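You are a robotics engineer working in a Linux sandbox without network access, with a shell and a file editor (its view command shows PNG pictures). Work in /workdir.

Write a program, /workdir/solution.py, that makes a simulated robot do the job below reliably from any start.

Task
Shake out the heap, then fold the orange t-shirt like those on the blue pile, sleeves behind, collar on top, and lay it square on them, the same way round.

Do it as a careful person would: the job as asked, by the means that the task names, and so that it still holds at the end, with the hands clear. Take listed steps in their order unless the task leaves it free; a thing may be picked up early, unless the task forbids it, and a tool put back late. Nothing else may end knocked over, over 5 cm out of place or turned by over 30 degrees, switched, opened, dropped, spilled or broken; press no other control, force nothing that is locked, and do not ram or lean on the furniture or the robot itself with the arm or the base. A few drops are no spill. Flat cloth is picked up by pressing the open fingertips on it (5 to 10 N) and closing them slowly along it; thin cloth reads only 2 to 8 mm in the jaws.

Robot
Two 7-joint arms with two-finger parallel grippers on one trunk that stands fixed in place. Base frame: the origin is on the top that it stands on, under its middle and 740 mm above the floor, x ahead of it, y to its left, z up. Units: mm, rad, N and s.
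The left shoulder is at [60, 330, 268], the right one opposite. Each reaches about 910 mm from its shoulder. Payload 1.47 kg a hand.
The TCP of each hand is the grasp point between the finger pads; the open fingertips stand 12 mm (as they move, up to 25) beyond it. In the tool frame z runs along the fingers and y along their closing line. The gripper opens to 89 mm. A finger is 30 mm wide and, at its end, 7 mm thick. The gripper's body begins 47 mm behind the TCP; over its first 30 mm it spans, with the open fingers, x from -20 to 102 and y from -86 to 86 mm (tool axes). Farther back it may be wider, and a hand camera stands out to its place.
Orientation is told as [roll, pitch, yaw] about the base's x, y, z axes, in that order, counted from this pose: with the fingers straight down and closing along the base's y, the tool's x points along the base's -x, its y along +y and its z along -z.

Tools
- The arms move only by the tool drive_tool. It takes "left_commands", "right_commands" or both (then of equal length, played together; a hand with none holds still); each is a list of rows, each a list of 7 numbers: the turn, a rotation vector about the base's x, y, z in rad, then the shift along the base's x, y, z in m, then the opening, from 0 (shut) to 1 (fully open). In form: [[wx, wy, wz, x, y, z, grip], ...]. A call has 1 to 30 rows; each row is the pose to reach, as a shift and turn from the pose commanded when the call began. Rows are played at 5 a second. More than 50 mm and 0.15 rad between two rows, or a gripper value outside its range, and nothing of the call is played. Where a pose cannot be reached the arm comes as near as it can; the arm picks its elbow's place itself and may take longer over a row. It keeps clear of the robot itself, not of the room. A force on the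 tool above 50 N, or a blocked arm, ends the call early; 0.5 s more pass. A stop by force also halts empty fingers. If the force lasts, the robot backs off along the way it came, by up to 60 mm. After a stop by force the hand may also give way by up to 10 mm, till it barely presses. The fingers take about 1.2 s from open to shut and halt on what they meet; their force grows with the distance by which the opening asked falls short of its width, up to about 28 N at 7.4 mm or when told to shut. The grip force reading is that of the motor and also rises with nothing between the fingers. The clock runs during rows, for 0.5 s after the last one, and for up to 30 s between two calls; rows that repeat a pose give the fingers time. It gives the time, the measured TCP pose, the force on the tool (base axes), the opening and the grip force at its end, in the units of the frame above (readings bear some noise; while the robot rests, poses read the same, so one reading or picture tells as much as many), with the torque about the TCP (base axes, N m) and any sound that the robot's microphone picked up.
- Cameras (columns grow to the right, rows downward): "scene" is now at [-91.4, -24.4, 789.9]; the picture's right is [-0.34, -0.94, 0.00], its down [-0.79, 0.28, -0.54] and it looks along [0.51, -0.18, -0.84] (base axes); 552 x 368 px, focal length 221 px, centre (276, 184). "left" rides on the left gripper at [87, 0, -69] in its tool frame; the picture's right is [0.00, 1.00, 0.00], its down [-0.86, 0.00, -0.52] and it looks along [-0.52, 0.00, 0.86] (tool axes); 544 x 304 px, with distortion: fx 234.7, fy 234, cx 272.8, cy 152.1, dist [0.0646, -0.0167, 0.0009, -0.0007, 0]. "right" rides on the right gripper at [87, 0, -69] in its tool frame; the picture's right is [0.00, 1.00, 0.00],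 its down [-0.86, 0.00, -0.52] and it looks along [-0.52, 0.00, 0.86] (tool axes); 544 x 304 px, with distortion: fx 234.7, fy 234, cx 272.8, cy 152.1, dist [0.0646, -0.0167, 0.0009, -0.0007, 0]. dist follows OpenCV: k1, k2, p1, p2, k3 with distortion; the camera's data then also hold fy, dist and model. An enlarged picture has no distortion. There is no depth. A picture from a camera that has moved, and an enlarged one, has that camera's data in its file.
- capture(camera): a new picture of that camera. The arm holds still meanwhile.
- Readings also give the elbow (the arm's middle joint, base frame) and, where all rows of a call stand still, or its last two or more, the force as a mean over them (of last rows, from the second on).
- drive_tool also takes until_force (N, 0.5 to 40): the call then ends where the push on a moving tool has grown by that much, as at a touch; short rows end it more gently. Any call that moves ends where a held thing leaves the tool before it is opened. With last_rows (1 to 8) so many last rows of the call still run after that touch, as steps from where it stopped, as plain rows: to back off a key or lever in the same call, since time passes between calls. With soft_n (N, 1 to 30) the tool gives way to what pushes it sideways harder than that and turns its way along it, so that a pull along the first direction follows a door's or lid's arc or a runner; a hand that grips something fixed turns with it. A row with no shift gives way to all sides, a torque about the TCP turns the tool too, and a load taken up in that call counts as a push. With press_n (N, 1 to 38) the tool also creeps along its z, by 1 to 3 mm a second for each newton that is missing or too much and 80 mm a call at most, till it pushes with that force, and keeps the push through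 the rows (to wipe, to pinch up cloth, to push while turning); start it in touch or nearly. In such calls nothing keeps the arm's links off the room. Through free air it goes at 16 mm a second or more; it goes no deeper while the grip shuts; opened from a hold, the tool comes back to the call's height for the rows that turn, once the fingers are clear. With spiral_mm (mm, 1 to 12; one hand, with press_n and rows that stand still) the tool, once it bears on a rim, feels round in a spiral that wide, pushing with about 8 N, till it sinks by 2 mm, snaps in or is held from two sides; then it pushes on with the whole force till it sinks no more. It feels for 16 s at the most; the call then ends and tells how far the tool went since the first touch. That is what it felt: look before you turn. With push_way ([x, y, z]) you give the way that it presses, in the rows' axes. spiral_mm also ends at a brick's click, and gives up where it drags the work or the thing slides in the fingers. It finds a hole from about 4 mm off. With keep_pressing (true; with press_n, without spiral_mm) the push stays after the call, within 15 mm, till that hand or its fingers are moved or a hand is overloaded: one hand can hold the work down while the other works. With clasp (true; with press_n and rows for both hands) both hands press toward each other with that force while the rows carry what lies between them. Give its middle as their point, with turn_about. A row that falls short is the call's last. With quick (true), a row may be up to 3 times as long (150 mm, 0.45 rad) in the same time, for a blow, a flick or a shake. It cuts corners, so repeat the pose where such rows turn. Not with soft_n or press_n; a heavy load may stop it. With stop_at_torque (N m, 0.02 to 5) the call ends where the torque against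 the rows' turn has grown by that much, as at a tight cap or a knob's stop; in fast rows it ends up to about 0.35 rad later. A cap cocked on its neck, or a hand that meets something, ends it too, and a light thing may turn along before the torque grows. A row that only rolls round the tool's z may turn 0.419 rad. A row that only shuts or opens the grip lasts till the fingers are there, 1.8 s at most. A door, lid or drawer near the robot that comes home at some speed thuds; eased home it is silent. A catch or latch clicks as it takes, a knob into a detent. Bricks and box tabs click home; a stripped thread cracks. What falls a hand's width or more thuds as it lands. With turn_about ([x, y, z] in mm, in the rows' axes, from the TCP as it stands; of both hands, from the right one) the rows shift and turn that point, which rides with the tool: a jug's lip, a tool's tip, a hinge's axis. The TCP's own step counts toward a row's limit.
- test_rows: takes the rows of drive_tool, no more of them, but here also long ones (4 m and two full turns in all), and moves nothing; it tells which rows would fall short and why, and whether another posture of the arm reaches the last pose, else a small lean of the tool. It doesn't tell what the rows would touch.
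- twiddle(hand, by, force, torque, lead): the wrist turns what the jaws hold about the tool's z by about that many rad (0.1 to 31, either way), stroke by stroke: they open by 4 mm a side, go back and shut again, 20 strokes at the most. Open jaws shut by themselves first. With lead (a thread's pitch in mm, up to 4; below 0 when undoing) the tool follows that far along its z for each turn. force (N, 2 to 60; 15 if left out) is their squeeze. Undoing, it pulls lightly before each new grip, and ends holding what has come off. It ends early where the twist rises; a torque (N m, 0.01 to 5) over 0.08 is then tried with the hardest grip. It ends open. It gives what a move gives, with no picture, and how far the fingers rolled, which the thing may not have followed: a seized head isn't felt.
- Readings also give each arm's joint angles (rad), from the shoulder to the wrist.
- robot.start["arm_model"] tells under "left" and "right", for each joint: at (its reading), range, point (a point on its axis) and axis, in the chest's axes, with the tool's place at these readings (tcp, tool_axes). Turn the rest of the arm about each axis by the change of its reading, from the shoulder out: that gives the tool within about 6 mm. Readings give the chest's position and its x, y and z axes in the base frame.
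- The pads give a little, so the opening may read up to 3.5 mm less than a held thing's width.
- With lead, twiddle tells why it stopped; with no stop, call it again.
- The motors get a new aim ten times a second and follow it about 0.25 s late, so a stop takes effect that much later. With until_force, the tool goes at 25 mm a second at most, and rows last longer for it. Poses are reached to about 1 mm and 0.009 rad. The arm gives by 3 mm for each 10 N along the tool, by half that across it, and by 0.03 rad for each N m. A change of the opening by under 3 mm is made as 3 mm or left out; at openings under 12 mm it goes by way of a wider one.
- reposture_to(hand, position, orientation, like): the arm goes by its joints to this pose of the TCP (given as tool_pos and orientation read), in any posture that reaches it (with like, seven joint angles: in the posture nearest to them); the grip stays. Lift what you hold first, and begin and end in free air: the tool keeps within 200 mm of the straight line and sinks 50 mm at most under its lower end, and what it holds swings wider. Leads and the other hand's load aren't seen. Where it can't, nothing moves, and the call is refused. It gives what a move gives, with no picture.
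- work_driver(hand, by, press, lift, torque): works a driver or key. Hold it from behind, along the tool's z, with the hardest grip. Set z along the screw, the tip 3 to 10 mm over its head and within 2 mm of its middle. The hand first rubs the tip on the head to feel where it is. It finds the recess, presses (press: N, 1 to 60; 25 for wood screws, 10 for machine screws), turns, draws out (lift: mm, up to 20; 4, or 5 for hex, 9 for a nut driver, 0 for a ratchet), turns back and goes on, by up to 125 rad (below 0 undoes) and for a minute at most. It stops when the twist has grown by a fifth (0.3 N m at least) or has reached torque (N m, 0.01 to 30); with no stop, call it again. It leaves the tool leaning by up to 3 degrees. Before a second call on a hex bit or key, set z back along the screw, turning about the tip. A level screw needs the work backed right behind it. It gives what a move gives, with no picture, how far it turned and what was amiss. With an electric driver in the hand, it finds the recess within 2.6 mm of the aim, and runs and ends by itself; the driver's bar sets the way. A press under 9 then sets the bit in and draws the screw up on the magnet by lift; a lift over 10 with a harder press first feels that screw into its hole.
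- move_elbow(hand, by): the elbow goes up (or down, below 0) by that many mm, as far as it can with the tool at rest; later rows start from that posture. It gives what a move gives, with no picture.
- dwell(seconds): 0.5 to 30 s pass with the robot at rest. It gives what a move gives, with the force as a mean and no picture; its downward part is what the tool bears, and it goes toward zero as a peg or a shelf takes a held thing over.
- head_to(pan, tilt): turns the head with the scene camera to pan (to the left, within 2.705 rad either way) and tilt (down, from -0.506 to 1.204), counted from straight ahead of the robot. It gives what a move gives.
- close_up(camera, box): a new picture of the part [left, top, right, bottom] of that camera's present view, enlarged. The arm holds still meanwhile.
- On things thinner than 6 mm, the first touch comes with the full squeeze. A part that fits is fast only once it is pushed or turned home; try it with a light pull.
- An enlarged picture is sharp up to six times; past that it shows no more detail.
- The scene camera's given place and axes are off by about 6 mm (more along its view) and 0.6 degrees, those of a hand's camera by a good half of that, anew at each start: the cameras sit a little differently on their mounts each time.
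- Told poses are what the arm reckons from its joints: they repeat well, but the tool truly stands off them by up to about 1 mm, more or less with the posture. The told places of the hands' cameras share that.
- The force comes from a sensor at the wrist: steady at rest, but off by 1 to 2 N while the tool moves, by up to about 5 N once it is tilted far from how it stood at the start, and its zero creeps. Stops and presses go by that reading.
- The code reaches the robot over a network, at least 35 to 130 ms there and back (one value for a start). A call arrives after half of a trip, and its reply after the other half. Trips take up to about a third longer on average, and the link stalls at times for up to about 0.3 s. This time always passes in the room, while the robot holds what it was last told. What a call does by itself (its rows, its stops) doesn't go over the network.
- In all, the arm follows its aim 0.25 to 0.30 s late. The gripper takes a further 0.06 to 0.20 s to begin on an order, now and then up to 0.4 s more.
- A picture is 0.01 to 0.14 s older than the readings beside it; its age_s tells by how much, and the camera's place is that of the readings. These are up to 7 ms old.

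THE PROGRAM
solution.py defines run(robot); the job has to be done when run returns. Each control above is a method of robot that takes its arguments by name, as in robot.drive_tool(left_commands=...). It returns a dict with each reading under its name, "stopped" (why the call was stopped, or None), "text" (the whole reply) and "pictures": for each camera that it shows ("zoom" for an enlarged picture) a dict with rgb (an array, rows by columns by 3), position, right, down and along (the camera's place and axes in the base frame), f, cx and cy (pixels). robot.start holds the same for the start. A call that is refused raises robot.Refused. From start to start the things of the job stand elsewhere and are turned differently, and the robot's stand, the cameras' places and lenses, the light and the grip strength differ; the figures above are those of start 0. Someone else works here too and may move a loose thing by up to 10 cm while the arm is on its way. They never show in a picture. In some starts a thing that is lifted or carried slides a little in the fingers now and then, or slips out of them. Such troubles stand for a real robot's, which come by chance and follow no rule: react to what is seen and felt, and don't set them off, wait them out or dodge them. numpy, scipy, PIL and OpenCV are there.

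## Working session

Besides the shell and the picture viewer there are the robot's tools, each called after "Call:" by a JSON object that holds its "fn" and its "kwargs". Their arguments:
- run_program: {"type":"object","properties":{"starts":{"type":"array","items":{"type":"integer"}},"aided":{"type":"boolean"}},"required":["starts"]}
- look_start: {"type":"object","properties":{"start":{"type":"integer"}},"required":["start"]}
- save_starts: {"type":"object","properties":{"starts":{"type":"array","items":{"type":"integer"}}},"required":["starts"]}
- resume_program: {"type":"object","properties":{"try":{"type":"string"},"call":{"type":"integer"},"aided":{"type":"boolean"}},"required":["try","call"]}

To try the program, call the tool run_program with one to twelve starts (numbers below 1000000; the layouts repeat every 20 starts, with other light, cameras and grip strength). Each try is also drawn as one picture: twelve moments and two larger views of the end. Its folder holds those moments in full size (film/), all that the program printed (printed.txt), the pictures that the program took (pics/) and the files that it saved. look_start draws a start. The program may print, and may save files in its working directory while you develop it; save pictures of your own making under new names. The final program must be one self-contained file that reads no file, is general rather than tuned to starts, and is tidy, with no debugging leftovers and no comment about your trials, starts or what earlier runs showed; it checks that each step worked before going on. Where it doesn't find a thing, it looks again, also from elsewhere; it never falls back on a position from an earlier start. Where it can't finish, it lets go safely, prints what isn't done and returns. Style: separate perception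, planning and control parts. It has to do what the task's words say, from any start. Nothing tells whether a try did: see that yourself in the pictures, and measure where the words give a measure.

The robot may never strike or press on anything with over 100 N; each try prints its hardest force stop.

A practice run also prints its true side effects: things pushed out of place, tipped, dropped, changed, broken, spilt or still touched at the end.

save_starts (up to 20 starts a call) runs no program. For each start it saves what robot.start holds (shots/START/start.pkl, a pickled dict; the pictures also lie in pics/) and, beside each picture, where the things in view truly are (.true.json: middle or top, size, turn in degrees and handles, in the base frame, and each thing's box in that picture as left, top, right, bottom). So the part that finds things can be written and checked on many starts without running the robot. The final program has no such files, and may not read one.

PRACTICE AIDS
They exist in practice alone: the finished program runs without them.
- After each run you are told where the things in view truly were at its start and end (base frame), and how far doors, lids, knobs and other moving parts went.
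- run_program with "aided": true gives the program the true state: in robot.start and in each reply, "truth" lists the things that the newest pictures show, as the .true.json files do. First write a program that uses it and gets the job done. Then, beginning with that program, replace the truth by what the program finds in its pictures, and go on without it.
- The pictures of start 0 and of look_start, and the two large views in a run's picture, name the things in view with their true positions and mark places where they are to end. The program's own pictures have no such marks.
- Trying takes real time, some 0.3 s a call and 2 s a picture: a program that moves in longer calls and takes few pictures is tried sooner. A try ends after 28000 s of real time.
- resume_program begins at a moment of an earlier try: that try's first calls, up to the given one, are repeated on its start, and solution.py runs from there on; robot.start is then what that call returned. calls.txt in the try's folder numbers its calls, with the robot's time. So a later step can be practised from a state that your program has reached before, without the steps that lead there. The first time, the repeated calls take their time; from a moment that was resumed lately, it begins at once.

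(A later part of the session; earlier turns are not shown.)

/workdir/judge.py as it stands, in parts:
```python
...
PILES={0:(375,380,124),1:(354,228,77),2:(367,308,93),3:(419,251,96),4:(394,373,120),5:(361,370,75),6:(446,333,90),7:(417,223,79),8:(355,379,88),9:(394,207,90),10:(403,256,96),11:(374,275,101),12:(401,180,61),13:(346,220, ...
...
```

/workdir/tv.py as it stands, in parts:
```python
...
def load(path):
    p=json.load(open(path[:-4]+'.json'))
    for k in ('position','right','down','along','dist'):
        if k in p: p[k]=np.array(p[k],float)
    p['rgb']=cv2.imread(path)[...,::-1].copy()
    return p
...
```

Call:
{"fn": "run_program", "kwargs": {"starts": [1025,1027,1029,1031,1012,1013,1014,1015,1016,1017,1018,1019]}}

```text
start 1025: the program ran to its end; ended at 678 s after 337 calls; force stops 0; side effects: none; picture: runs/031_start1025/film.png
truly, at the start (base frame, mm): orange t-shirt middle [398.0, -101.0, 32.0], its own corners (two of the hem, then the upper outer ends) [[319.0, -105.0, 1.0], [391.0, -96.0, 1.0], [447.0, -199.0, 1.0], [343.0, -24.0, 1.0]], the middle of its top edge [482.0, -123.0, 5.0], 20% lying open
truly, at the end (base frame, mm): orange t-shirt middle [380.0, 369.0, 55.0], its own corners (two of the hem, then the upper outer ends) [[275.0, 321.0, 53.0], [308.0, 418.0, 50.0], [323.0, 397.0, 64.0], [359.0, 428.0, 51.0]], the middle of its top edge [266.0, 396.0, 43.0], 28% lying open; folded blue t-shirt middle [361.0, 370.0, 31.0], turned 75.0 degrees; folded blue t-shirt middle [351.0, 370.0, 10.0], turned 73.0 degrees; yellow dish towel middle [180.0, 691.0, 29.0], its own corners [[67.0, 745.0, 6.0], [165.0, 699.0, 1.0], [259.0, 643.0, 1.0], [150.0, 630.0, 1.0]], 16% lying open

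start 1027: the program ran to its end; ended at 415 s after 217 calls; force stops 0; side effects: none; picture: runs/031_start1027/film.png
truly, at the start (base frame, mm): orange t-shirt middle [398.0, -101.0, 32.0], its own corners (two of the hem, then the upper outer ends) [[319.0, -105.0, 1.0], [391.0, -96.0, 1.0], [447.0, -199.0, 1.0], [343.0, -24.0, 1.0]], the middle of its top edge [482.0, -123.0, 5.0], 20% lying open; folded blue t-shirt middle [417.0, 223.0, 31.0], turned 79.0 degrees; folded blue t-shirt middle [407.0, 225.0, 10.0], turned 76.0 degrees
truly, at the end (base frame, mm): orange t-shirt middle [438.0, 219.0, 55.0], its own corners (two of the hem, then the upper outer ends) [[355.0, 167.0, 57.0], [371.0, 267.0, 53.0], [408.0, 199.0, 59.0], [399.0, 267.0, 54.0]], the middle of its top edge [323.0, 261.0, 43.0], 28% lying open; folded blue t-shirt middle [417.0, 223.0, 31.0], turned 79.0 degrees; folded blue t-shirt middle [407.0, 225.0, 10.0], turned 76.0 degrees; yellow dish towel middle [180.0, 691.0, 29.0], its own corners [[67.0, 745.0, 6.0], [165.0, 699.0, 1.0], [259.0, 643.0, 1.0], [150.0, 630.0, 1.0]], 16% lying open

start 1029: the program ran to its end; ended at 499 s after 266 calls; force stops 0; side effects: none; picture: runs/031_start1029/film.png
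truly, at the start (base frame, mm): orange t-shirt middle [398.0, -101.0, 32.0], its own corners (two of the hem, then the upper outer ends) [[319.0, -105.0, 1.0], [391.0, -96.0, 1.0], [447.0, -199.0, 1.0], [343.0, -24.0, 1.0]], the middle of its top edge [482.0, -123.0, 5.0], 20% lying open; folded blue t-shirt middle [394.0, 207.0, 31.0], turned 90.0 degrees; folded blue t-shirt middle [384.0, 204.0, 10.0], turned 87.0 degrees
truly, at the end (base frame, mm): orange t-shirt middle [422.0, 206.0, 55.0], its own corners (two of the hem, then the upper outer ends) [[340.0, 170.0, 47.0], [351.0, 239.0, 53.0], [384.0, 159.0, 64.0], [382.0, 217.0, 62.0]], the middle of its top edge [297.0, 217.0, 43.0], 28% lying open; folded blue t-shirt middle [394.0, 207.0, 31.0], turned 90.0 degrees; yellow dish towel middle [181.0, 691.0, 29.0], its own corners [[67.0, 745.0, 6.0], [165.0, 699.0, 1.0], [259.0, 643.0, 1.0], [150.0, 630.0, 1.0]], 16% lying open; folded blue t-shirt middle [384.0, 204.0, 10.0], turned 87.0 degrees

start 1031: the program ran to its end; ended at 430 s after 228 calls; force stops 0; side effects: none; picture: runs/031_start1031/film.png
truly, at the start (base frame, mm): orange t-shirt middle [398.0, -101.0, 32.0], its own corners (two of the hem, then the upper outer ends) [[319.0, -105.0, 1.0], [391.0, -96.0, 1.0], [447.0, -199.0, 1.0], [343.0, -24.0, 1.0]], the middle of its top edge [482.0, -123.0, 5.0], 20% lying open; folded blue t-shirt middle [374.0, 275.0, 31.0], turned 101.0 degrees; folded blue t-shirt middle [364.0, 263.0, 10.0], turned 98.0 degrees
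truly, at the end (base frame, mm): orange t-shirt middle [394.0, 276.0, 54.0], its own corners (two of the hem, then the upper outer ends) [[306.0, 217.0, 49.0], [310.0, 294.0, 59.0], [370.0, 221.0, 58.0], [343.0, 320.0, 54.0]], the middle of its top edge [287.0, 254.0, 43.0], 27% lying open; folded blue t-shirt middle [375.0, 275.0, 31.0], turned 101.0 degrees; folded blue t-shirt middle [364.0, 263.0, 10.0], turned 98.0 degrees; yellow dish towel middle [181.0, 691.0, 29.0], its own corners [[67.0, 745.0, 6.0], [165.0, 699.0, 1.0], [259.0, 643.0, 1.0], [150.0, 630.0, 1.0]], 16% lying open

start 1012: the program ran to its end; ended at 359 s after 202 calls; force stops 0; side effects: none; picture: runs/031_start1012/film.png
truly, at the start (base frame, mm): orange t-shirt middle [392.0, -119.0, 32.0], its own corners (two of the hem, then the upper outer ends) [[471.0, -115.0, 1.0], [399.0, -124.0, 1.0], [343.0, -21.0, 1.0], [447.0, -196.0, 1.0]], the middle of its top edge [308.0, -97.0, 5.0], 20% lying open; folded blue t-shirt middle [401.0, 180.0, 31.0], turned 61.0 degrees; folded blue t-shirt middle [392.0, 177.0, 10.0], turned 58.0 degrees
truly, at the end (base frame, mm): orange t-shirt middle [415.0, 167.0, 54.0], its own corners (two of the hem, then the upper outer ends) [[309.0, 148.0, 48.0], [353.0, 242.0, 49.0], [369.0, 140.0, 59.0], [408.0, 229.0, 54.0]], the middle of its top edge [319.0, 237.0, 43.0], 29% lying open; yellow dish towel middle [180.0, 691.0, 29.0], its own corners [[67.0, 745.0, 6.0], [165.0, 699.0, 1.0], [259.0, 643.0, 1.0], [150.0, 630.0, 1.0]], 16% lying open; folded blue t-shirt middle [401.0, 180.0, 31.0], turned 61.0 degrees; folded blue t-shirt middle [392.0, 177.0, 10.0], turned 58.0 degrees

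start 1013: the program ran to its end; ended at 344 s after 190 calls; force stops 0; side effects: none; picture: runs/031_start1013/film.png
truly, at the start (base frame, mm): orange t-shirt middle [392.0, -119.0, 32.0], its own corners (two of the hem, then the upper outer ends) [[471.0, -115.0, 1.0], [399.0, -124.0, 1.0], [343.0, -21.0, 1.0], [447.0, -196.0, 1.0]], the middle of its top edge [308.0, -97.0, 5.0], 20% lying open; folded blue t-shirt middle [346.0, 220.0, 31.0], turned 112.0 degrees; folded blue t-shirt middle [338.0, 212.0, 10.0], turned 110.0 degrees
truly, at the end (base frame, mm): orange t-shirt middle [365.0, 222.0, 54.0], its own corners (two of the hem, then the upper outer ends) [[307.0, 140.0, 49.0], [269.0, 216.0, 46.0], [359.0, 156.0, 62.0], [303.0, 263.0, 52.0]], the middle of its top edge [256.0, 180.0, 43.0], 27% lying open; folded blue t-shirt middle [346.0, 220.0, 31.0], turned 112.0 degrees; folded blue t-shirt middle [338.0, 212.0, 10.0], turned 110.0 degrees; yellow dish towel middle [181.0, 691.0, 29.0], its own corners [[67.0, 745.0, 6.0], [165.0, 699.0, 1.0], [259.0, 643.0, 1.0], [150.0, 630.0, 1.0]], 16% lying open

start 1014: the program ran to its end; ended at 340 s after 190 calls; force stops 0; side effects: none; picture: runs/031_start1014/film.png
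truly, at the start (base frame, mm): orange t-shirt middle [392.0, -119.0, 32.0], its own corners (two of the hem, then the upper outer ends) [[471.0, -115.0, 1.0], [399.0, -124.0, 1.0], [343.0, -21.0, 1.0], [447.0, -196.0, 1.0]], the middle of its top edge [308.0, -97.0, 5.0], 20% lying open
truly, at the end (base frame, mm): orange t-shirt middle [435.0, 264.0, 55.0], its own corners (two of the hem, then the upper outer ends) [[352.0, 223.0, 44.0], [357.0, 299.0, 57.0], [395.0, 252.0, 61.0], [408.0, 307.0, 58.0]], the middle of its top edge [315.0, 260.0, 43.0], 27% lying open; folded blue t-shirt middle [416.0, 265.0, 31.0], turned 92.0 degrees; folded blue t-shirt middle [406.0, 261.0, 10.0], turned 89.0 degrees; yellow dish towel middle [180.0, 691.0, 29.0], its own corners [[67.0, 745.0, 6.0], [165.0, 699.0, 1.0], [259.0, 643.0, 1.0], [150.0, 630.0, 1.0]], 16% lying open

start 1015: the program ran to its end; ended at 360 s after 190 calls; force stops 0; side effects: none; picture: runs/031_start1015/film.png
truly, at the start (base frame, mm): orange t-shirt middle [392.0, -119.0, 32.0], its own corners (two of the hem, then the upper outer ends) [[471.0, -115.0, 1.0], [399.0, -124.0, 1.0], [343.0, -21.0, 1.0], [447.0, -196.0, 1.0]], the middle of its top edge [308.0, -97.0, 5.0], 20% lying open; folded blue t-shirt middle [374.0, 304.0, 31.0], turned 72.0 degrees; folded blue t-shirt middle [364.0, 302.0, 10.0], turned 69.0 degrees
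truly, at the end (base frame, mm): orange t-shirt middle [391.0, 298.0, 54.0], its own corners (two of the hem, then the upper outer ends) [[304.0, 292.0, 45.0], [343.0, 364.0, 50.0], [319.0, 270.0, 57.0], [359.0, 355.0, 51.0]], the middle of its top edge [271.0, 335.0, 43.0], 29% lying open; folded blue t-shirt middle [374.0, 304.0, 31.0], turned 72.0 degrees; folded blue t-shirt middle [364.0, 302.0, 10.0], turned 69.0 degrees; yellow dish towel middle [180.0, 691.0, 29.0], its own corners [[67.0, 745.0, 6.0], [165.0, 699.0, 1.0], [259.0, 643.0, 1.0], [150.0, 630.0, 1.0]], 16% lying open

start 1016: the program ran to its end; ended at 336 s after 179 calls; force stops 0; side effects: none; picture: runs/031_start1016/film.png
truly, at the start (base frame, mm): orange t-shirt middle [392.0, -119.0, 32.0], its own corners (two of the hem, then the upper outer ends) [[471.0, -115.0, 1.0], [399.0, -124.0, 1.0], [343.0, -21.0, 1.0], [447.0, -196.0, 1.0]], the middle of its top edge [308.0, -97.0, 5.0], 20% lying open; folded blue t-shirt middle [405.0, 191.0, 31.0], turned 90.0 degrees; folded blue t-shirt middle [395.0, 188.0, 10.0], turned 88.0 degrees
truly, at the end (base frame, mm): orange t-shirt middle [424.0, 187.0, 54.0], its own corners (two of the hem, then the upper outer ends) [[336.0, 154.0, 45.0], [335.0, 212.0, 48.0], [397.0, 141.0, 58.0], [389.0, 231.0, 52.0]], the middle of its top edge [306.0, 182.0, 43.0], 29% lying open; folded blue t-shirt middle [405.0, 191.0, 31.0], turned 90.0 degrees; yellow dish towel middle [180.0, 691.0, 29.0], its own corners [[67.0, 745.0, 6.0], [165.0, 699.0, 1.0], [259.0, 643.0, 1.0], [150.0, 630.0, 1.0]], 16% lying open; folded blue t-shirt middle [395.0, 188.0, 10.0], turned 88.0 degrees

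start 1017: the program ran to its end; ended at 304 s after 168 calls; force stops 0; side effects: none; picture: runs/031_start1017/film.png
truly, at the start (base frame, mm): orange t-shirt middle [392.0, -119.0, 32.0], its own corners (two of the hem, then the upper outer ends) [[471.0, -115.0, 1.0], [399.0, -124.0, 1.0], [343.0, -21.0, 1.0], [447.0, -196.0, 1.0]], the middle of its top edge [308.0, -97.0, 5.0], 20% lying open
truly, at the end (base frame, mm): orange t-shirt middle [408.0, 368.0, 55.0], its own corners (two of the hem, then the upper outer ends) [[354.0, 296.0, 46.0], [332.0, 357.0, 49.0], [392.0, 308.0, 67.0], [358.0, 393.0, 60.0]], the middle of its top edge [305.0, 304.0, 43.0], 29% lying open; folded blue t-shirt middle [388.0, 360.0, 31.0], turned 117.0 degrees; folded blue t-shirt middle [381.0, 355.0, 10.0], turned 114.0 degrees; yellow dish towel middle [180.0, 691.0, 29.0], its own corners [[67.0, 745.0, 6.0], [165.0, 699.0, 1.0], [259.0, 643.0, 1.0], [150.0, 630.0, 1.0]], 16% lying open

start 1018: the program ran to its end; ended at 332 s after 179 calls; force stops 0; side effects: none; picture: runs/031_start1018/film.png
truly, at the start (base frame, mm): orange t-shirt middle [392.0, -119.0, 32.0], its own corners (two of the hem, then the upper outer ends) [[471.0, -115.0, 1.0], [399.0, -124.0, 1.0], [343.0, -21.0, 1.0], [447.0, -196.0, 1.0]], the middle of its top edge [308.0, -97.0, 5.0], 20% lying open
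truly, at the end (base frame, mm): orange t-shirt middle [405.0, 324.0, 55.0], its own corners (two of the hem, then the upper outer ends) [[321.0, 323.0, 56.0], [367.0, 402.0, 54.0], [354.0, 299.0, 63.0], [393.0, 390.0, 58.0]], the middle of its top edge [299.0, 384.0, 43.0], 29% lying open; folded blue t-shirt middle [395.0, 329.0, 31.0], turned 60.0 degrees; folded blue t-shirt middle [387.0, 326.0, 10.0], turned 58.0 degrees; yellow dish towel middle [180.0, 691.0, 29.0], its own corners [[67.0, 745.0, 6.0], [165.0, 699.0, 1.0], [259.0, 643.0, 1.0], [150.0, 630.0, 1.0]], 16% lying open

start 1019: the program ran to its end; ended at 452 s after 251 calls; force stops 0; side effects: none; picture: runs/031_start1019/film.png
truly, at the start (base frame, mm): orange t-shirt middle [392.0, -119.0, 32.0], its own corners (two of the hem, then the upper outer ends) [[471.0, -115.0, 1.0], [399.0, -124.0, 1.0], [343.0, -21.0, 1.0], [447.0, -196.0, 1.0]], the middle of its top edge [308.0, -97.0, 5.0], 20% lying open
truly, at the end (base frame, mm): orange t-shirt middle [389.0, 330.0, 55.0], its own corners (two of the hem, then the upper outer ends) [[302.0, 281.0, 47.0], [299.0, 362.0, 45.0], [360.0, 275.0, 66.0], [328.0, 368.0, 53.0]], the middle of its top edge [270.0, 319.0, 43.0], 28% lying open; folded blue t-shirt middle [370.0, 333.0, 31.0], turned 98.0 degrees; folded blue t-shirt middle [359.0, 323.0, 10.0], turned 95.0 degrees; yellow dish towel middle [181.0, 691.0, 29.0], its own corners [[67.0, 745.0, 6.0], [165.0, 699.0, 1.0], [259.0, 643.0, 1.0], [150.0, 630.0, 1.0]], 16% lying open
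```

```bash
cd /workdir; cat runs/031_*/printed.txt; python3 judge.py j031.png runs/031_start10{25,27,29,31,12,13,14,15,16,17,18,19}
python3 - <<'EOF'
import numpy as np
exec(open('/workdir/judge.py').read().split('\n')[3])
N={1025:(266,396),1027:(323,261),1029:(297,217),1031:(287,254),1012:(319,237),1013:(256,180),1014:(315,260),1015:(271,335),1016:(306,182),1017:(305,304),1018:(299,384),1019:(270,319)}
for n,p in N.items():
    x,y,a=PILES[n%20]; a=np.radians(a-90); d=np.subtract(p,(x,y))
    print(n,'neck s %.0f lateral %.0f'%(d@[np.cos(a),np.sin(a)],d@[-np.sin(a),np.cos(a)]))
EOF
cat > allzoom.py <<'EOF'
import sys,glob,cv2,numpy as np,tv
t=[];C=9
for d in sys.argv[2:]:
    for f in sorted(glob.glob(d+'/pics/*_zoom.png'),key=lambda f:int(f.split('/')[-1].split('_')[0]))[1:]:
        im=tv.top(tv.load(f),x0=110,x1=650,y0=-420,y1=210,res=3.0,z=5)[...,::-1].copy()
        cv2.putText(im,d[-4:]+' '+f.split('/')[-1][:3],(2,14),0,0.5,(0,255,255),1); t.append(im)
    while len(t)%C: t.append(t[0]*0)
cv2.imwrite(sys.argv[1],np.vstack([np.hstack(t[k:k+C]) for k in range(0,len(t),C)]))
EOF
python3 allzoom.py s11.png runs/031_start1025 runs/031_start1029 runs/031_start1019
```

```text
1025 edges beyond pile: collar -6 fold +15 left +4 right +5 | box 198 x 238 turn -1.9 fill 0.86 bulge 7 10 print True
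1027 edges beyond pile: collar -6 fold +10 left -3 right -1 | box 185 x 231 turn +0.7 fill 0.89 bulge 3 6 print True
1029 edges beyond pile: collar -4 fold +19 left -1 right +6 | box 194 x 244 turn +0.0 fill 0.88 bulge 4 8 print True
1031 edges beyond pile: collar -10 fold +11 left -3 right +10 | box 193 x 227 turn +3.0 fill 0.88 bulge 4 11 print True
1012 edges beyond pile: collar -6 fold +7 left -1 right +12 | box 200 x 230 turn -0.4 fill 0.88 bulge 5 9 print True
1013 edges beyond pile: collar -3 fold +9 left -12 right +6 | box 182 x 233 turn +4.6 fill 0.89 bulge 2 10 print True
1014 edges beyond pile: collar -2 fold +16 left -7 right +4 | box 185 x 242 turn +0.3 fill 0.90 bulge 4 5 print True
1015 edges beyond pile: collar +5 fold +13 left +2 right +6 | box 197 x 247 turn +0.9 fill 0.88 bulge 5 7 print True
1016 edges beyond pile: collar -2 fold +11 left -4 right +9 | box 192 x 232 turn +4.4 fill 0.89 bulge 6 8 print True
1017 edges beyond pile: collar -0 fold +18 left -7 right +8 | box 191 x 241 turn +3.0 fill 0.88 bulge 2 10 print True
1018 edges beyond pile: collar +3 fold +6 left -2 right +3 | box 190 x 235 turn +1.9 fill 0.91 bulge 2 7 print True
1019 edges beyond pile: collar -5 fold +11 left -7 right +9 | box 190 x 234 turn -0.2 fill 0.88 bulge 4 6 print True
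1025 neck s -98 lateral 1
1027 neck s -100 lateral 19
1029 neck s -97 lateral 10
1031 neck s -89 lateral -4
1012 neck s -99 lateral 10
1013 neck s -98 lateral -3
1014 neck s -101 lateral -1
1015 neck s -108 lateral -2
1016 neck s -99 lateral -9
1017 neck s -99 lateral -12
1018 neck s -111 lateral -0
1019 neck s -101 lateral 0
```

View /workdir/j031.png

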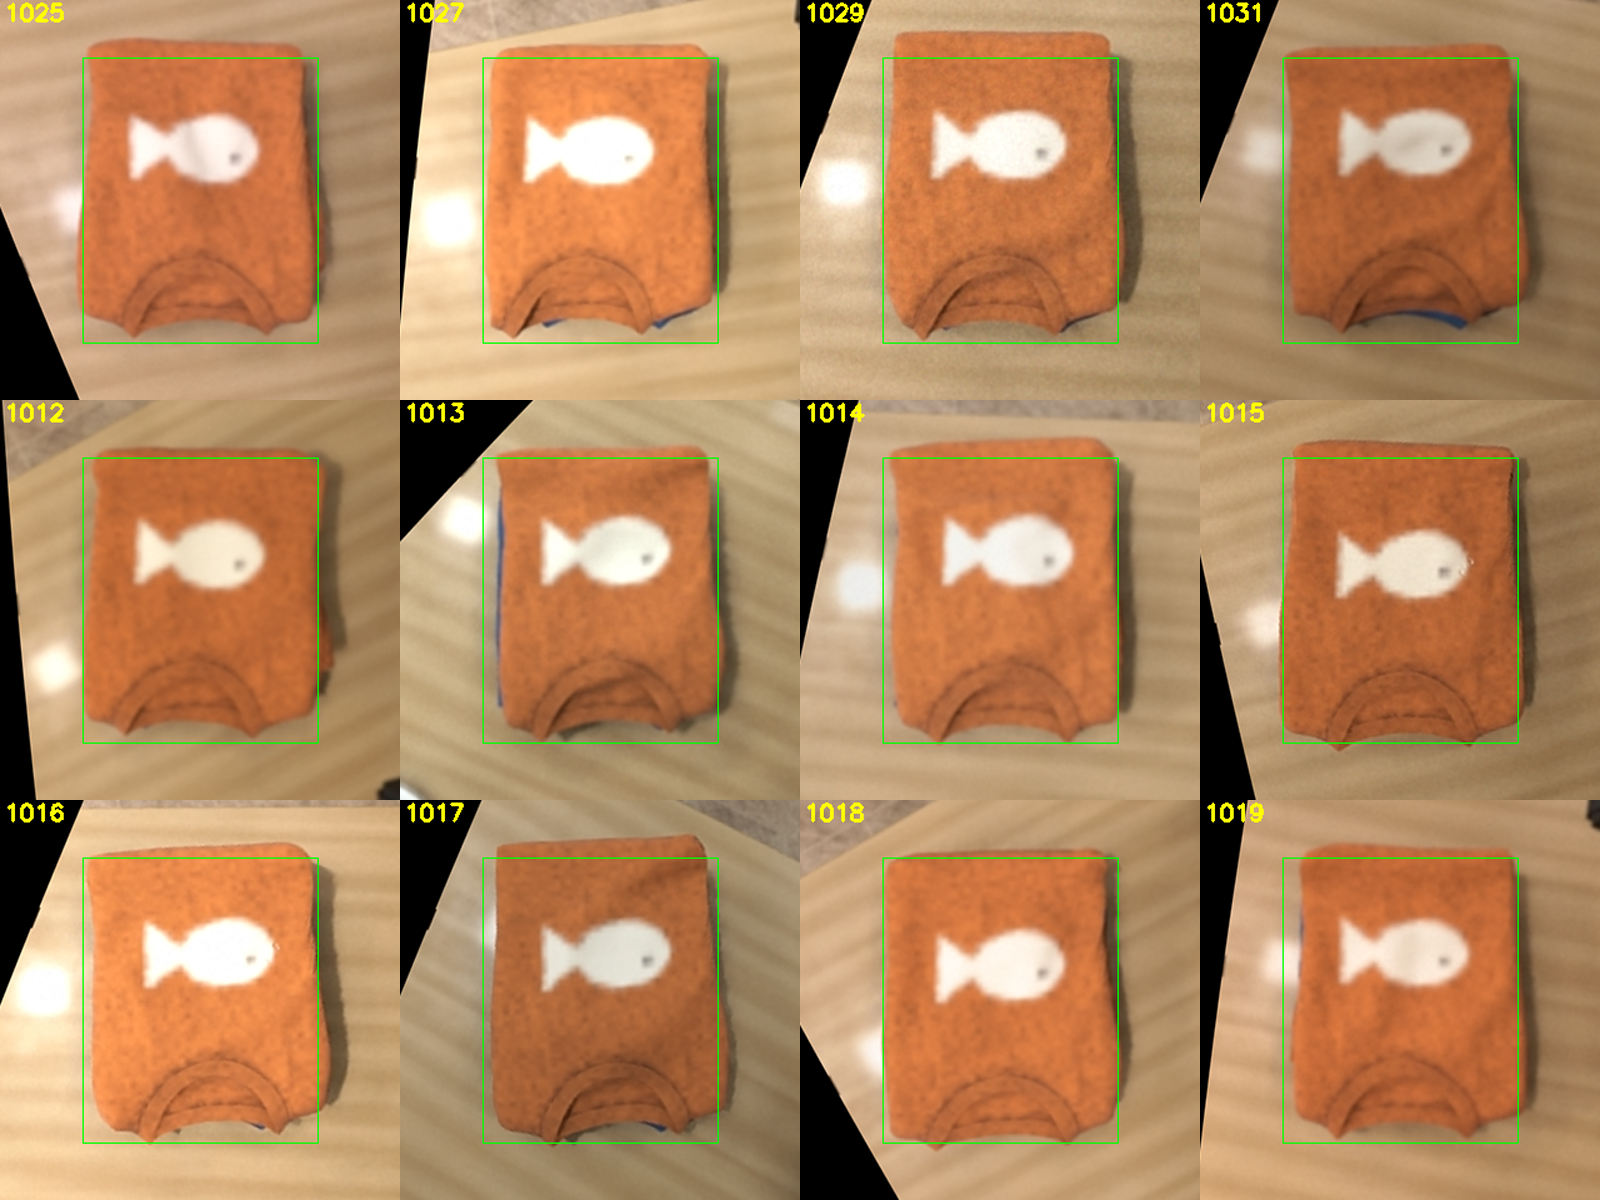

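View /workdir/s11.png

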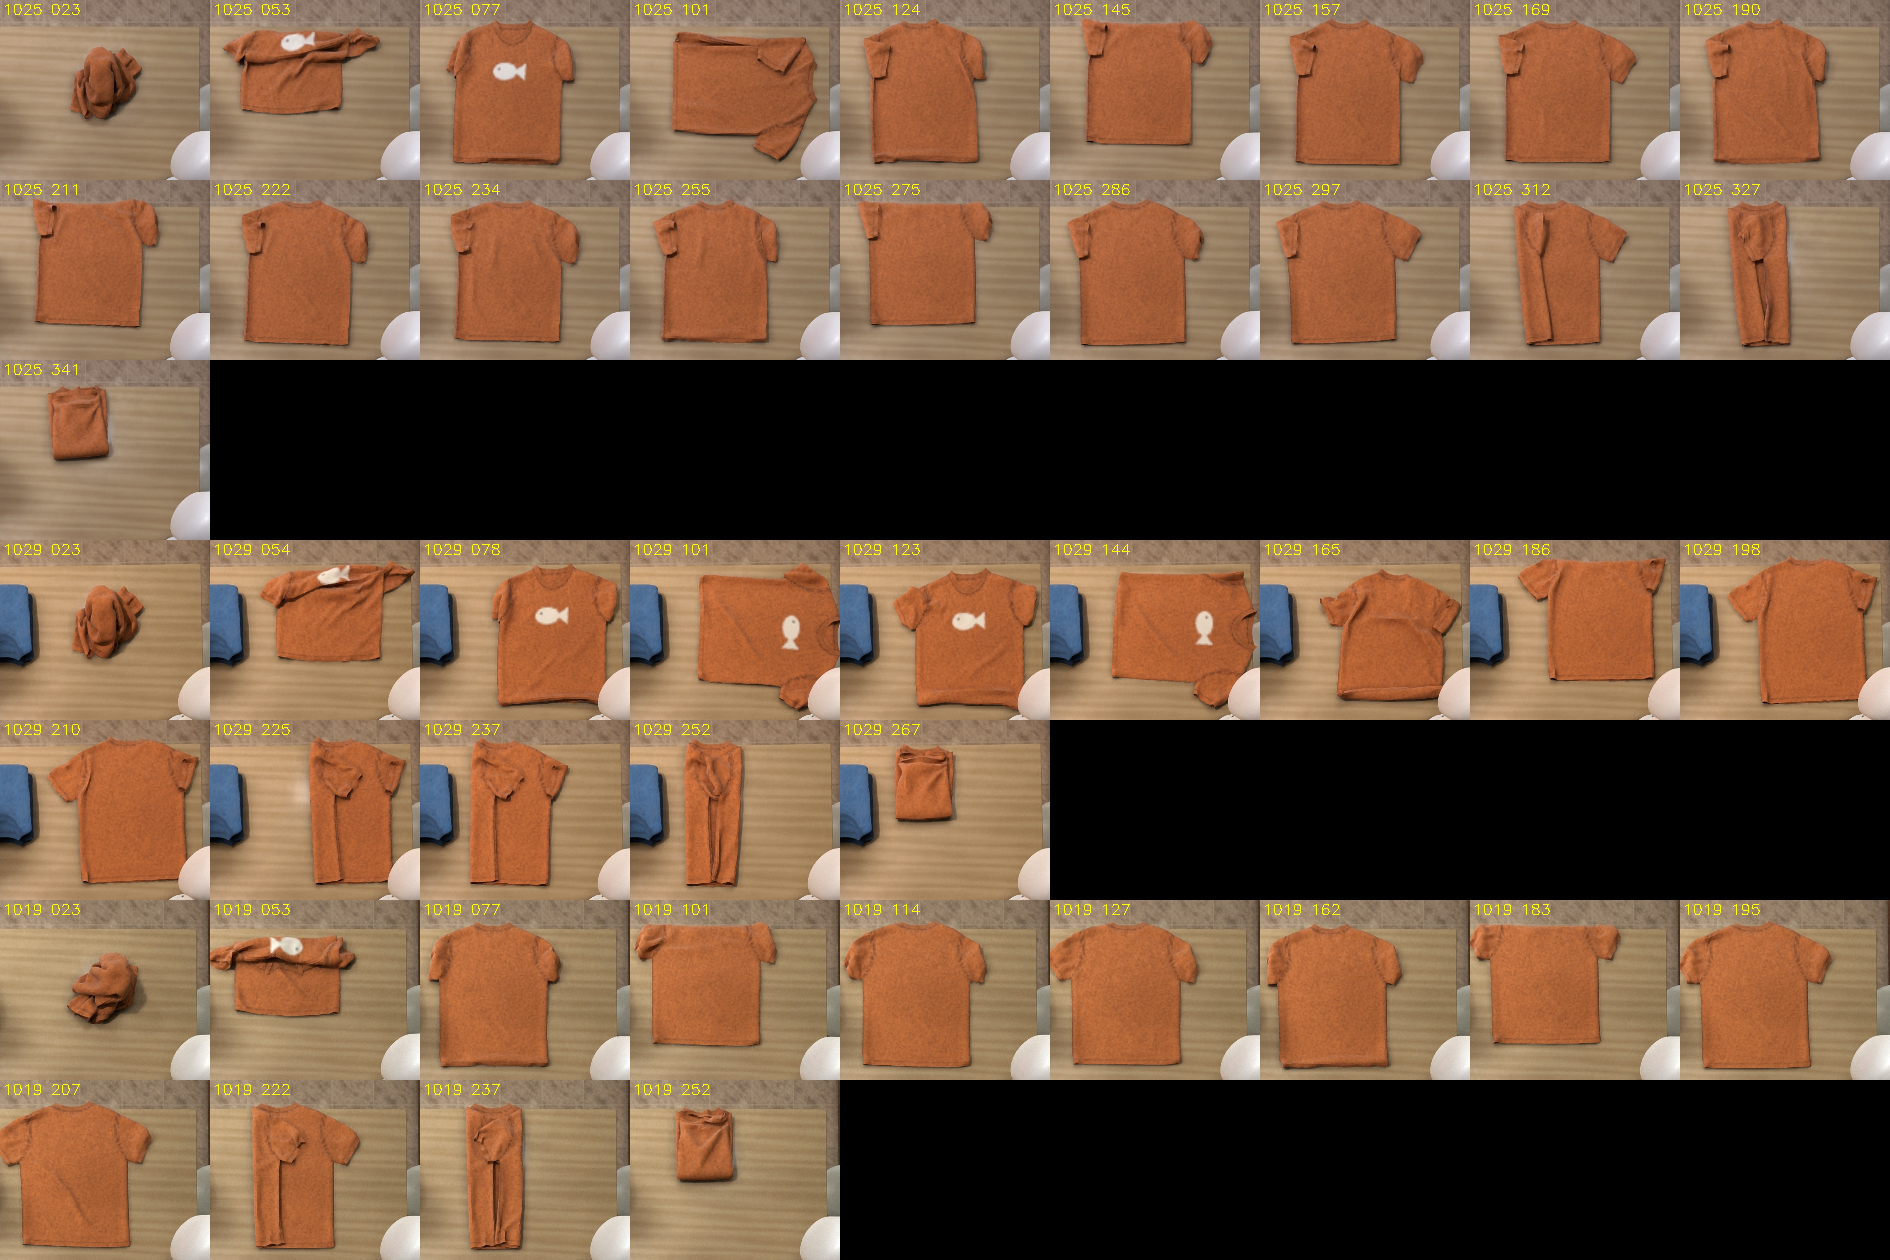

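```bash
cd /workdir && cat > seq.sh <<'EOF'
for d in runs/$1_*; do echo $d $(ls $d/pics/*.png | sed -E 's/.*\///; s/.png//' | sort -n | awk -F_ '{c=substr($2,1,1); if(c=="z") printf " |%s ",$1; else printf "%s",c}'); done
EOF
sh seq.sh 031; cmp solution.py solution_030.py && echo same
```

```text
runs/031_start1012 lrss |007 sllls |023 rlrs |054 lrs |078 lrs |101 s |114 s |126 s |138 lrs |154 s |166 lrs |182 lrs |197 sllllrsll
runs/031_start1013 lrss |007 sllls |023 rlrs |053 lrs |077 lrs |101 s |114 s |127 lrs |143 s |155 lrs |170 lrs |185 sllllrsll
runs/031_start1014 lrss |007 sllls |023 rlrs |054 lrs |078 lrs |102 s |115 s |128 lrs |144 s |156 lrs |171 lrs |186 sllllrsll
runs/031_start1015 lrss |007 sllls |023 rlrs |053 lrs |077 lrs |100 s |113 s |126 lrs |142 s |154 lrs |169 lrs |184 sllllrsll
runs/031_start1016 lrss |007 sllls |023 rlrs |053 lrs |077 lrs |100 s |113 lrs |129 s |141 lrs |157 lrs |173 sllllrsll
runs/031_start1017 lrss |007 sllls |023 rlrs |053 lrs |077 lrs |100 s |113 lrs |130 lrs |146 lrs |162 sllllrsll
runs/031_start1018 lrss |007 sllls |023 rlrs |053 lrs |077 lrs |100 s |113 lrs |130 s |142 lrs |157 lrs |172 sllllrsll
runs/031_start1019 lrss |007 sllls |023 rlrs |053 lrs |077 lrs |101 s |114 s |127 lrsslll |162 lrs |183 s |195 s |207 lrs |222 lrs |237 lrs |252 sllllrsll
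runs/031_start1025 lrss |007 sllls |023 rlrs |053 lrs |077 lrs |101 lrs |124 lrs |145 s |157 s |169 lrs |190 lrs |211 s |222 s |234 lrs |255 lrs |275 s |286 s |297 lrs |312 lrs |327 lrs |341 sllllrsll
runs/031_start1027 lrss |007 sllls |023 rlrs |054 lrs |078 lrs |102 lrs |125 lrs |147 s |159 lrs |174 s |186 lrs |201 lrs |216 sllllrsll
runs/031_start1029 lrss |007 sllls |023 rlrs |054 lrs |078 lrs |101 lrs |123 lrs |144 lrs |165 lrs |186 s |198 s |210 lrs |225 s |237 lrs |252 lrs |267 sllllrsll
runs/031_start1031 lrss |007 sllls |023 rlrs |053 lrs |077 lrs |100 lrs |123 lrs |144 s |156 s |168 lrs |183 s |195 lrs |210 lrs |225 sllllrsll
same
```

Call:
{"fn": "run_program", "kwargs": {"starts": [1030,1045,1049,1051,1020,1021,1022,1023,1024,1026,1028,1033]}}

```text
start 1030: the program ran to its end; ended at 417 s after 217 calls; force stops 0; side effects: none; picture: runs/032_start1030/film.png
truly, at the start (base frame, mm): orange t-shirt middle [398.0, -101.0, 32.0], its own corners (two of the hem, then the upper outer ends) [[319.0, -105.0, 1.0], [391.0, -96.0, 1.0], [447.0, -199.0, 1.0], [343.0, -24.0, 1.0]], the middle of its top edge [482.0, -123.0, 5.0], 20% lying open; folded blue t-shirt middle [403.0, 256.0, 31.0], turned 96.0 degrees; folded blue t-shirt middle [391.0, 248.0, 10.0], turned 93.0 degrees
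truly, at the end (base frame, mm): orange t-shirt middle [422.0, 256.0, 54.0], its own corners (two of the hem, then the upper outer ends) [[349.0, 210.0, 62.0], [338.0, 284.0, 53.0], [394.0, 221.0, 59.0], [377.0, 280.0, 50.0]], the middle of its top edge [302.0, 250.0, 43.0], 30% lying open; folded blue t-shirt middle [403.0, 256.0, 31.0], turned 96.0 degrees; folded blue t-shirt middle [391.0, 248.0, 10.0], turned 93.0 degrees; yellow dish towel middle [180.0, 691.0, 29.0], its own corners [[67.0, 745.0, 6.0], [165.0, 699.0, 1.0], [259.0, 643.0, 1.0], [150.0, 630.0, 1.0]], 16% lying open

start 1045: the program ran to its end; ended at 403 s after 217 calls; force stops 0; side effects: none; picture: runs/032_start1045/film.png
truly, at the start (base frame, mm): orange t-shirt middle [398.0, -101.0, 32.0], its own corners (two of the hem, then the upper outer ends) [[319.0, -105.0, 1.0], [391.0, -96.0, 1.0], [447.0, -199.0, 1.0], [343.0, -24.0, 1.0]], the middle of its top edge [482.0, -123.0, 5.0], 20% lying open
truly, at the end (base frame, mm): orange t-shirt middle [378.0, 360.0, 55.0], its own corners (two of the hem, then the upper outer ends) [[274.0, 340.0, 49.0], [300.0, 416.0, 47.0], [347.0, 341.0, 58.0], [362.0, 386.0, 56.0]], the middle of its top edge [267.0, 386.0, 43.0], 28% lying open; folded blue t-shirt middle [361.0, 370.0, 31.0], turned 75.0 degrees; folded blue t-shirt middle [351.0, 370.0, 10.0], turned 73.0 degrees; yellow dish towel middle [181.0, 691.0, 29.0], its own corners [[67.0, 745.0, 6.0], [165.0, 699.0, 1.0], [259.0, 643.0, 1.0], [150.0, 630.0, 1.0]], 16% lying open

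start 1049: the program ran to its end; ended at 1771 s after 846 calls; force stops 0; side effects: none; picture: runs/032_start1049/film.png
truly, at the start (base frame, mm): orange t-shirt middle [398.0, -101.0, 32.0], its own corners (two of the hem, then the upper outer ends) [[319.0, -105.0, 1.0], [391.0, -96.0, 1.0], [447.0, -199.0, 1.0], [343.0, -24.0, 1.0]], the middle of its top edge [482.0, -123.0, 5.0], 20% lying open; folded blue t-shirt middle [394.0, 207.0, 31.0], turned 90.0 degrees; folded blue t-shirt middle [384.0, 204.0, 10.0], turned 87.0 degrees
truly, at the end (base frame, mm): orange t-shirt middle [405.0, 211.0, 54.0], its own corners (two of the hem, then the upper outer ends) [[333.0, 178.0, 47.0], [329.0, 241.0, 48.0], [353.0, 176.0, 59.0], [357.0, 266.0, 58.0]], the middle of its top edge [279.0, 236.0, 41.0], 30% lying open; folded blue t-shirt middle [394.0, 207.0, 31.0], turned 90.0 degrees; yellow dish towel middle [180.0, 691.0, 29.0], its own corners [[67.0, 745.0, 6.0], [165.0, 699.0, 1.0], [259.0, 643.0, 1.0], [150.0, 630.0, 1.0]], 16% lying open; folded blue t-shirt middle [384.0, 204.0, 10.0], turned 87.0 degrees

start 1051: the program ran to its end; ended at 566 s after 288 calls; force stops 0; side effects: none; picture: runs/032_start1051/film.png
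truly, at the start (base frame, mm): orange t-shirt middle [398.0, -101.0, 32.0], its own corners (two of the hem, then the upper outer ends) [[319.0, -105.0, 1.0], [391.0, -96.0, 1.0], [447.0, -199.0, 1.0], [343.0, -24.0, 1.0]], the middle of its top edge [482.0, -123.0, 5.0], 20% lying open; folded blue t-shirt middle [374.0, 275.0, 31.0], turned 101.0 degrees; folded blue t-shirt middle [364.0, 263.0, 10.0], turned 98.0 degrees
truly, at the end (base frame, mm): orange t-shirt middle [390.0, 276.0, 55.0], its own corners (two of the hem, then the upper outer ends) [[312.0, 191.0, 50.0], [298.0, 303.0, 49.0], [381.0, 235.0, 60.0], [368.0, 303.0, 57.0]], the middle of its top edge [273.0, 268.0, 43.0], 29% lying open; folded blue t-shirt middle [375.0, 275.0, 31.0], turned 101.0 degrees; folded blue t-shirt middle [364.0, 263.0, 10.0], turned 98.0 degrees; yellow dish towel middle [181.0, 691.0, 29.0], its own corners [[67.0, 745.0, 6.0], [165.0, 699.0, 1.0], [259.0, 643.0, 1.0], [150.0, 630.0, 1.0]], 16% lying open

start 1020: the program ran to its end; ended at 353 s after 191 calls; force stops 0; side effects: none; picture: runs/032_start1020/film.png
truly, at the start (base frame, mm): orange t-shirt middle [392.0, -119.0, 32.0], its own corners (two of the hem, then the upper outer ends) [[471.0, -115.0, 1.0], [399.0, -124.0, 1.0], [343.0, -21.0, 1.0], [447.0, -196.0, 1.0]], the middle of its top edge [308.0, -97.0, 5.0], 20% lying open
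truly, at the end (base frame, mm): orange t-shirt middle [403.0, 394.0, 54.0], its own corners (two of the hem, then the upper outer ends) [[347.0, 313.0, 49.0], [312.0, 361.0, 49.0], [390.0, 336.0, 63.0], [352.0, 423.0, 56.0]], the middle of its top edge [313.0, 331.0, 43.0], 27% lying open; folded blue t-shirt middle [376.0, 380.0, 31.0], turned 124.0 degrees; folded blue t-shirt middle [371.0, 375.0, 10.0], turned 121.0 degrees; yellow dish towel middle [180.0, 691.0, 29.0], its own corners [[67.0, 745.0, 6.0], [165.0, 699.0, 1.0], [259.0, 643.0, 1.0], [150.0, 630.0, 1.0]], 16% lying open

start 1021: the program ran to its end; ended at 359 s after 190 calls; force stops 0; side effects: none; picture: runs/032_start1021/film.png
truly, at the start (base frame, mm): orange t-shirt middle [392.0, -119.0, 32.0], its own corners (two of the hem, then the upper outer ends) [[471.0, -115.0, 1.0], [399.0, -124.0, 1.0], [343.0, -21.0, 1.0], [447.0, -196.0, 1.0]], the middle of its top edge [308.0, -97.0, 5.0], 20% lying open; folded blue t-shirt middle [354.0, 228.0, 31.0], turned 77.0 degrees; folded blue t-shirt middle [344.0, 229.0, 10.0], turned 74.0 degrees
truly, at the end (base frame, mm): orange t-shirt middle [371.0, 225.0, 53.0], its own corners (two of the hem, then the upper outer ends) [[279.0, 204.0, 49.0], [307.0, 269.0, 56.0], [320.0, 188.0, 56.0], [345.0, 284.0, 51.0]], the middle of its top edge [254.0, 254.0, 43.0], 29% lying open; folded blue t-shirt middle [354.0, 228.0, 31.0], turned 77.0 degrees; folded blue t-shirt middle [344.0, 229.0, 10.0], turned 74.0 degrees; yellow dish towel middle [181.0, 691.0, 29.0], its own corners [[67.0, 745.0, 6.0], [165.0, 699.0, 1.0], [259.0, 643.0, 1.0], [150.0, 630.0, 1.0]], 16% lying open

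start 1022: the program ran to its end; ended at 350 s after 190 calls; force stops 0; side effects: none; picture: runs/032_start1022/film.png
truly, at the start (base frame, mm): orange t-shirt middle [392.0, -119.0, 32.0], its own corners (two of the hem, then the upper outer ends) [[471.0, -115.0, 1.0], [399.0, -124.0, 1.0], [343.0, -21.0, 1.0], [447.0, -196.0, 1.0]], the middle of its top edge [308.0, -97.0, 5.0], 20% lying open; folded blue t-shirt middle [367.0, 308.0, 31.0], turned 93.0 degrees; folded blue t-shirt middle [355.0, 302.0, 10.0], turned 91.0 degrees
truly, at the end (base frame, mm): orange t-shirt middle [384.0, 311.0, 55.0], its own corners (two of the hem, then the upper outer ends) [[310.0, 274.0, 45.0], [302.0, 333.0, 48.0], [354.0, 251.0, 68.0], [346.0, 361.0, 52.0]], the middle of its top edge [264.0, 317.0, 43.0], 27% lying open; folded blue t-shirt middle [367.0, 309.0, 31.0], turned 94.0 degrees; folded blue t-shirt middle [355.0, 302.0, 10.0], turned 91.0 degrees; yellow dish towel middle [180.0, 691.0, 29.0], its own corners [[67.0, 745.0, 6.0], [165.0, 699.0, 1.0], [259.0, 643.0, 1.0], [150.0, 630.0, 1.0]], 16% lying open

start 1023: the program ran to its end; ended at 362 s after 190 calls; force stops 0; side effects: none; picture: runs/032_start1023/film.png
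truly, at the start (base frame, mm): orange t-shirt middle [392.0, -119.0, 32.0], its own corners (two of the hem, then the upper outer ends) [[471.0, -115.0, 1.0], [399.0, -124.0, 1.0], [343.0, -21.0, 1.0], [447.0, -196.0, 1.0]], the middle of its top edge [308.0, -97.0, 5.0], 20% lying open; folded blue t-shirt middle [419.0, 251.0, 31.0], turned 96.0 degrees; folded blue t-shirt middle [407.0, 242.0, 10.0], turned 93.0 degrees
truly, at the end (base frame, mm): orange t-shirt middle [436.0, 256.0, 55.0], its own corners (two of the hem, then the upper outer ends) [[350.0, 216.0, 48.0], [348.0, 275.0, 51.0], [417.0, 197.0, 64.0], [386.0, 292.0, 62.0]], the middle of its top edge [320.0, 260.0, 43.0], 27% lying open; folded blue t-shirt middle [419.0, 251.0, 31.0], turned 96.0 degrees; folded blue t-shirt middle [407.0, 242.0, 10.0], turned 93.0 degrees; yellow dish towel middle [181.0, 691.0, 29.0], its own corners [[67.0, 745.0, 6.0], [165.0, 699.0, 1.0], [259.0, 643.0, 1.0], [150.0, 630.0, 1.0]], 16% lying open

start 1024: the program ran to its end; ended at 344 s after 190 calls; force stops 0; side effects: none; picture: runs/032_start1024/film.png
truly, at the start (base frame, mm): orange t-shirt middle [392.0, -119.0, 32.0], its own corners (two of the hem, then the upper outer ends) [[471.0, -115.0, 1.0], [399.0, -124.0, 1.0], [343.0, -21.0, 1.0], [447.0, -196.0, 1.0]], the middle of its top edge [308.0, -97.0, 5.0], 20% lying open
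truly, at the end (base frame, mm): orange t-shirt middle [408.0, 385.0, 55.0], its own corners (two of the hem, then the upper outer ends) [[356.0, 310.0, 46.0], [338.0, 356.0, 57.0], [377.0, 363.0, 57.0], [369.0, 403.0, 57.0]], the middle of its top edge [303.0, 330.0, 43.0], 28% lying open; folded blue t-shirt middle [394.0, 373.0, 31.0], turned 120.0 degrees; folded blue t-shirt middle [388.0, 369.0, 10.0], turned 118.0 degrees; yellow dish towel middle [180.0, 691.0, 29.0], its own corners [[67.0, 745.0, 6.0], [165.0, 699.0, 1.0], [259.0, 643.0, 1.0], [150.0, 630.0, 1.0]], 16% lying open

start 1026: the program ran to its end; ended at 341 s after 179 calls; force stops 0; side effects: none; picture: runs/032_start1026/film.png
truly, at the start (base frame, mm): orange t-shirt middle [392.0, -119.0, 32.0], its own corners (two of the hem, then the upper outer ends) [[471.0, -115.0, 1.0], [399.0, -124.0, 1.0], [343.0, -21.0, 1.0], [447.0, -196.0, 1.0]], the middle of its top edge [308.0, -97.0, 5.0], 20% lying open
truly, at the end (base frame, mm): orange t-shirt middle [470.0, 327.0, 55.0], its own corners (two of the hem, then the upper outer ends) [[384.0, 294.0, 56.0], [384.0, 362.0, 48.0], [425.0, 280.0, 63.0], [421.0, 365.0, 60.0]], the middle of its top edge [355.0, 329.0, 43.0], 28% lying open; folded blue t-shirt middle [446.0, 333.0, 31.0], turned 90.0 degrees; folded blue t-shirt middle [436.0, 330.0, 10.0], turned 88.0 degrees; yellow dish towel middle [180.0, 691.0, 29.0], its own corners [[67.0, 745.0, 6.0], [165.0, 699.0, 1.0], [259.0, 643.0, 1.0], [150.0, 630.0, 1.0]], 16% lying open

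start 1028: the program ran to its end; ended at 297 s after 168 calls; force stops 0; side effects: none; picture: runs/032_start1028/film.png
truly, at the start (base frame, mm): orange t-shirt middle [392.0, -119.0, 32.0], its own corners (two of the hem, then the upper outer ends) [[471.0, -115.0, 1.0], [399.0, -124.0, 1.0], [343.0, -21.0, 1.0], [447.0, -196.0, 1.0]], the middle of its top edge [308.0, -97.0, 5.0], 20% lying open
truly, at the end (base frame, mm): orange t-shirt middle [374.0, 378.0, 56.0], its own corners (two of the hem, then the upper outer ends) [[289.0, 361.0, 49.0], [293.0, 412.0, 47.0], [339.0, 332.0, 67.0], [340.0, 430.0, 60.0]], the middle of its top edge [257.0, 378.0, 43.0], 26% lying open; folded blue t-shirt middle [355.0, 379.0, 31.0], turned 88.0 degrees; folded blue t-shirt middle [345.0, 378.0, 10.0], turned 85.0 degrees; yellow dish towel middle [181.0, 691.0, 29.0], its own corners [[67.0, 745.0, 6.0], [165.0, 699.0, 1.0], [259.0, 643.0, 1.0], [150.0, 630.0, 1.0]], 16% lying open

start 1033: the program ran to its end; ended at 364 s after 190 calls; force stops 0; side effects: none; picture: runs/032_start1033/film.png
truly, at the start (base frame, mm): orange t-shirt middle [392.0, -119.0, 32.0], its own corners (two of the hem, then the upper outer ends) [[471.0, -115.0, 1.0], [399.0, -124.0, 1.0], [343.0, -21.0, 1.0], [447.0, -196.0, 1.0]], the middle of its top edge [308.0, -97.0, 5.0], 20% lying open; folded blue t-shirt middle [346.0, 220.0, 31.0], turned 112.0 degrees; folded blue t-shirt middle [338.0, 212.0, 10.0], turned 110.0 degrees
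truly, at the end (base frame, mm): orange t-shirt middle [364.0, 225.0, 54.0], its own corners (two of the hem, then the upper outer ends) [[323.0, 150.0, 47.0], [281.0, 237.0, 47.0], [338.0, 163.0, 61.0], [293.0, 243.0, 51.0]], the middle of its top edge [242.0, 180.0, 43.0], 30% lying open; folded blue t-shirt middle [346.0, 220.0, 31.0], turned 112.0 degrees; folded blue t-shirt middle [338.0, 212.0, 10.0], turned 110.0 degrees; yellow dish towel middle [180.0, 691.0, 29.0], its own corners [[67.0, 745.0, 6.0], [165.0, 699.0, 1.0], [259.0, 643.0, 1.0], [150.0, 630.0, 1.0]], 16% lying open
```

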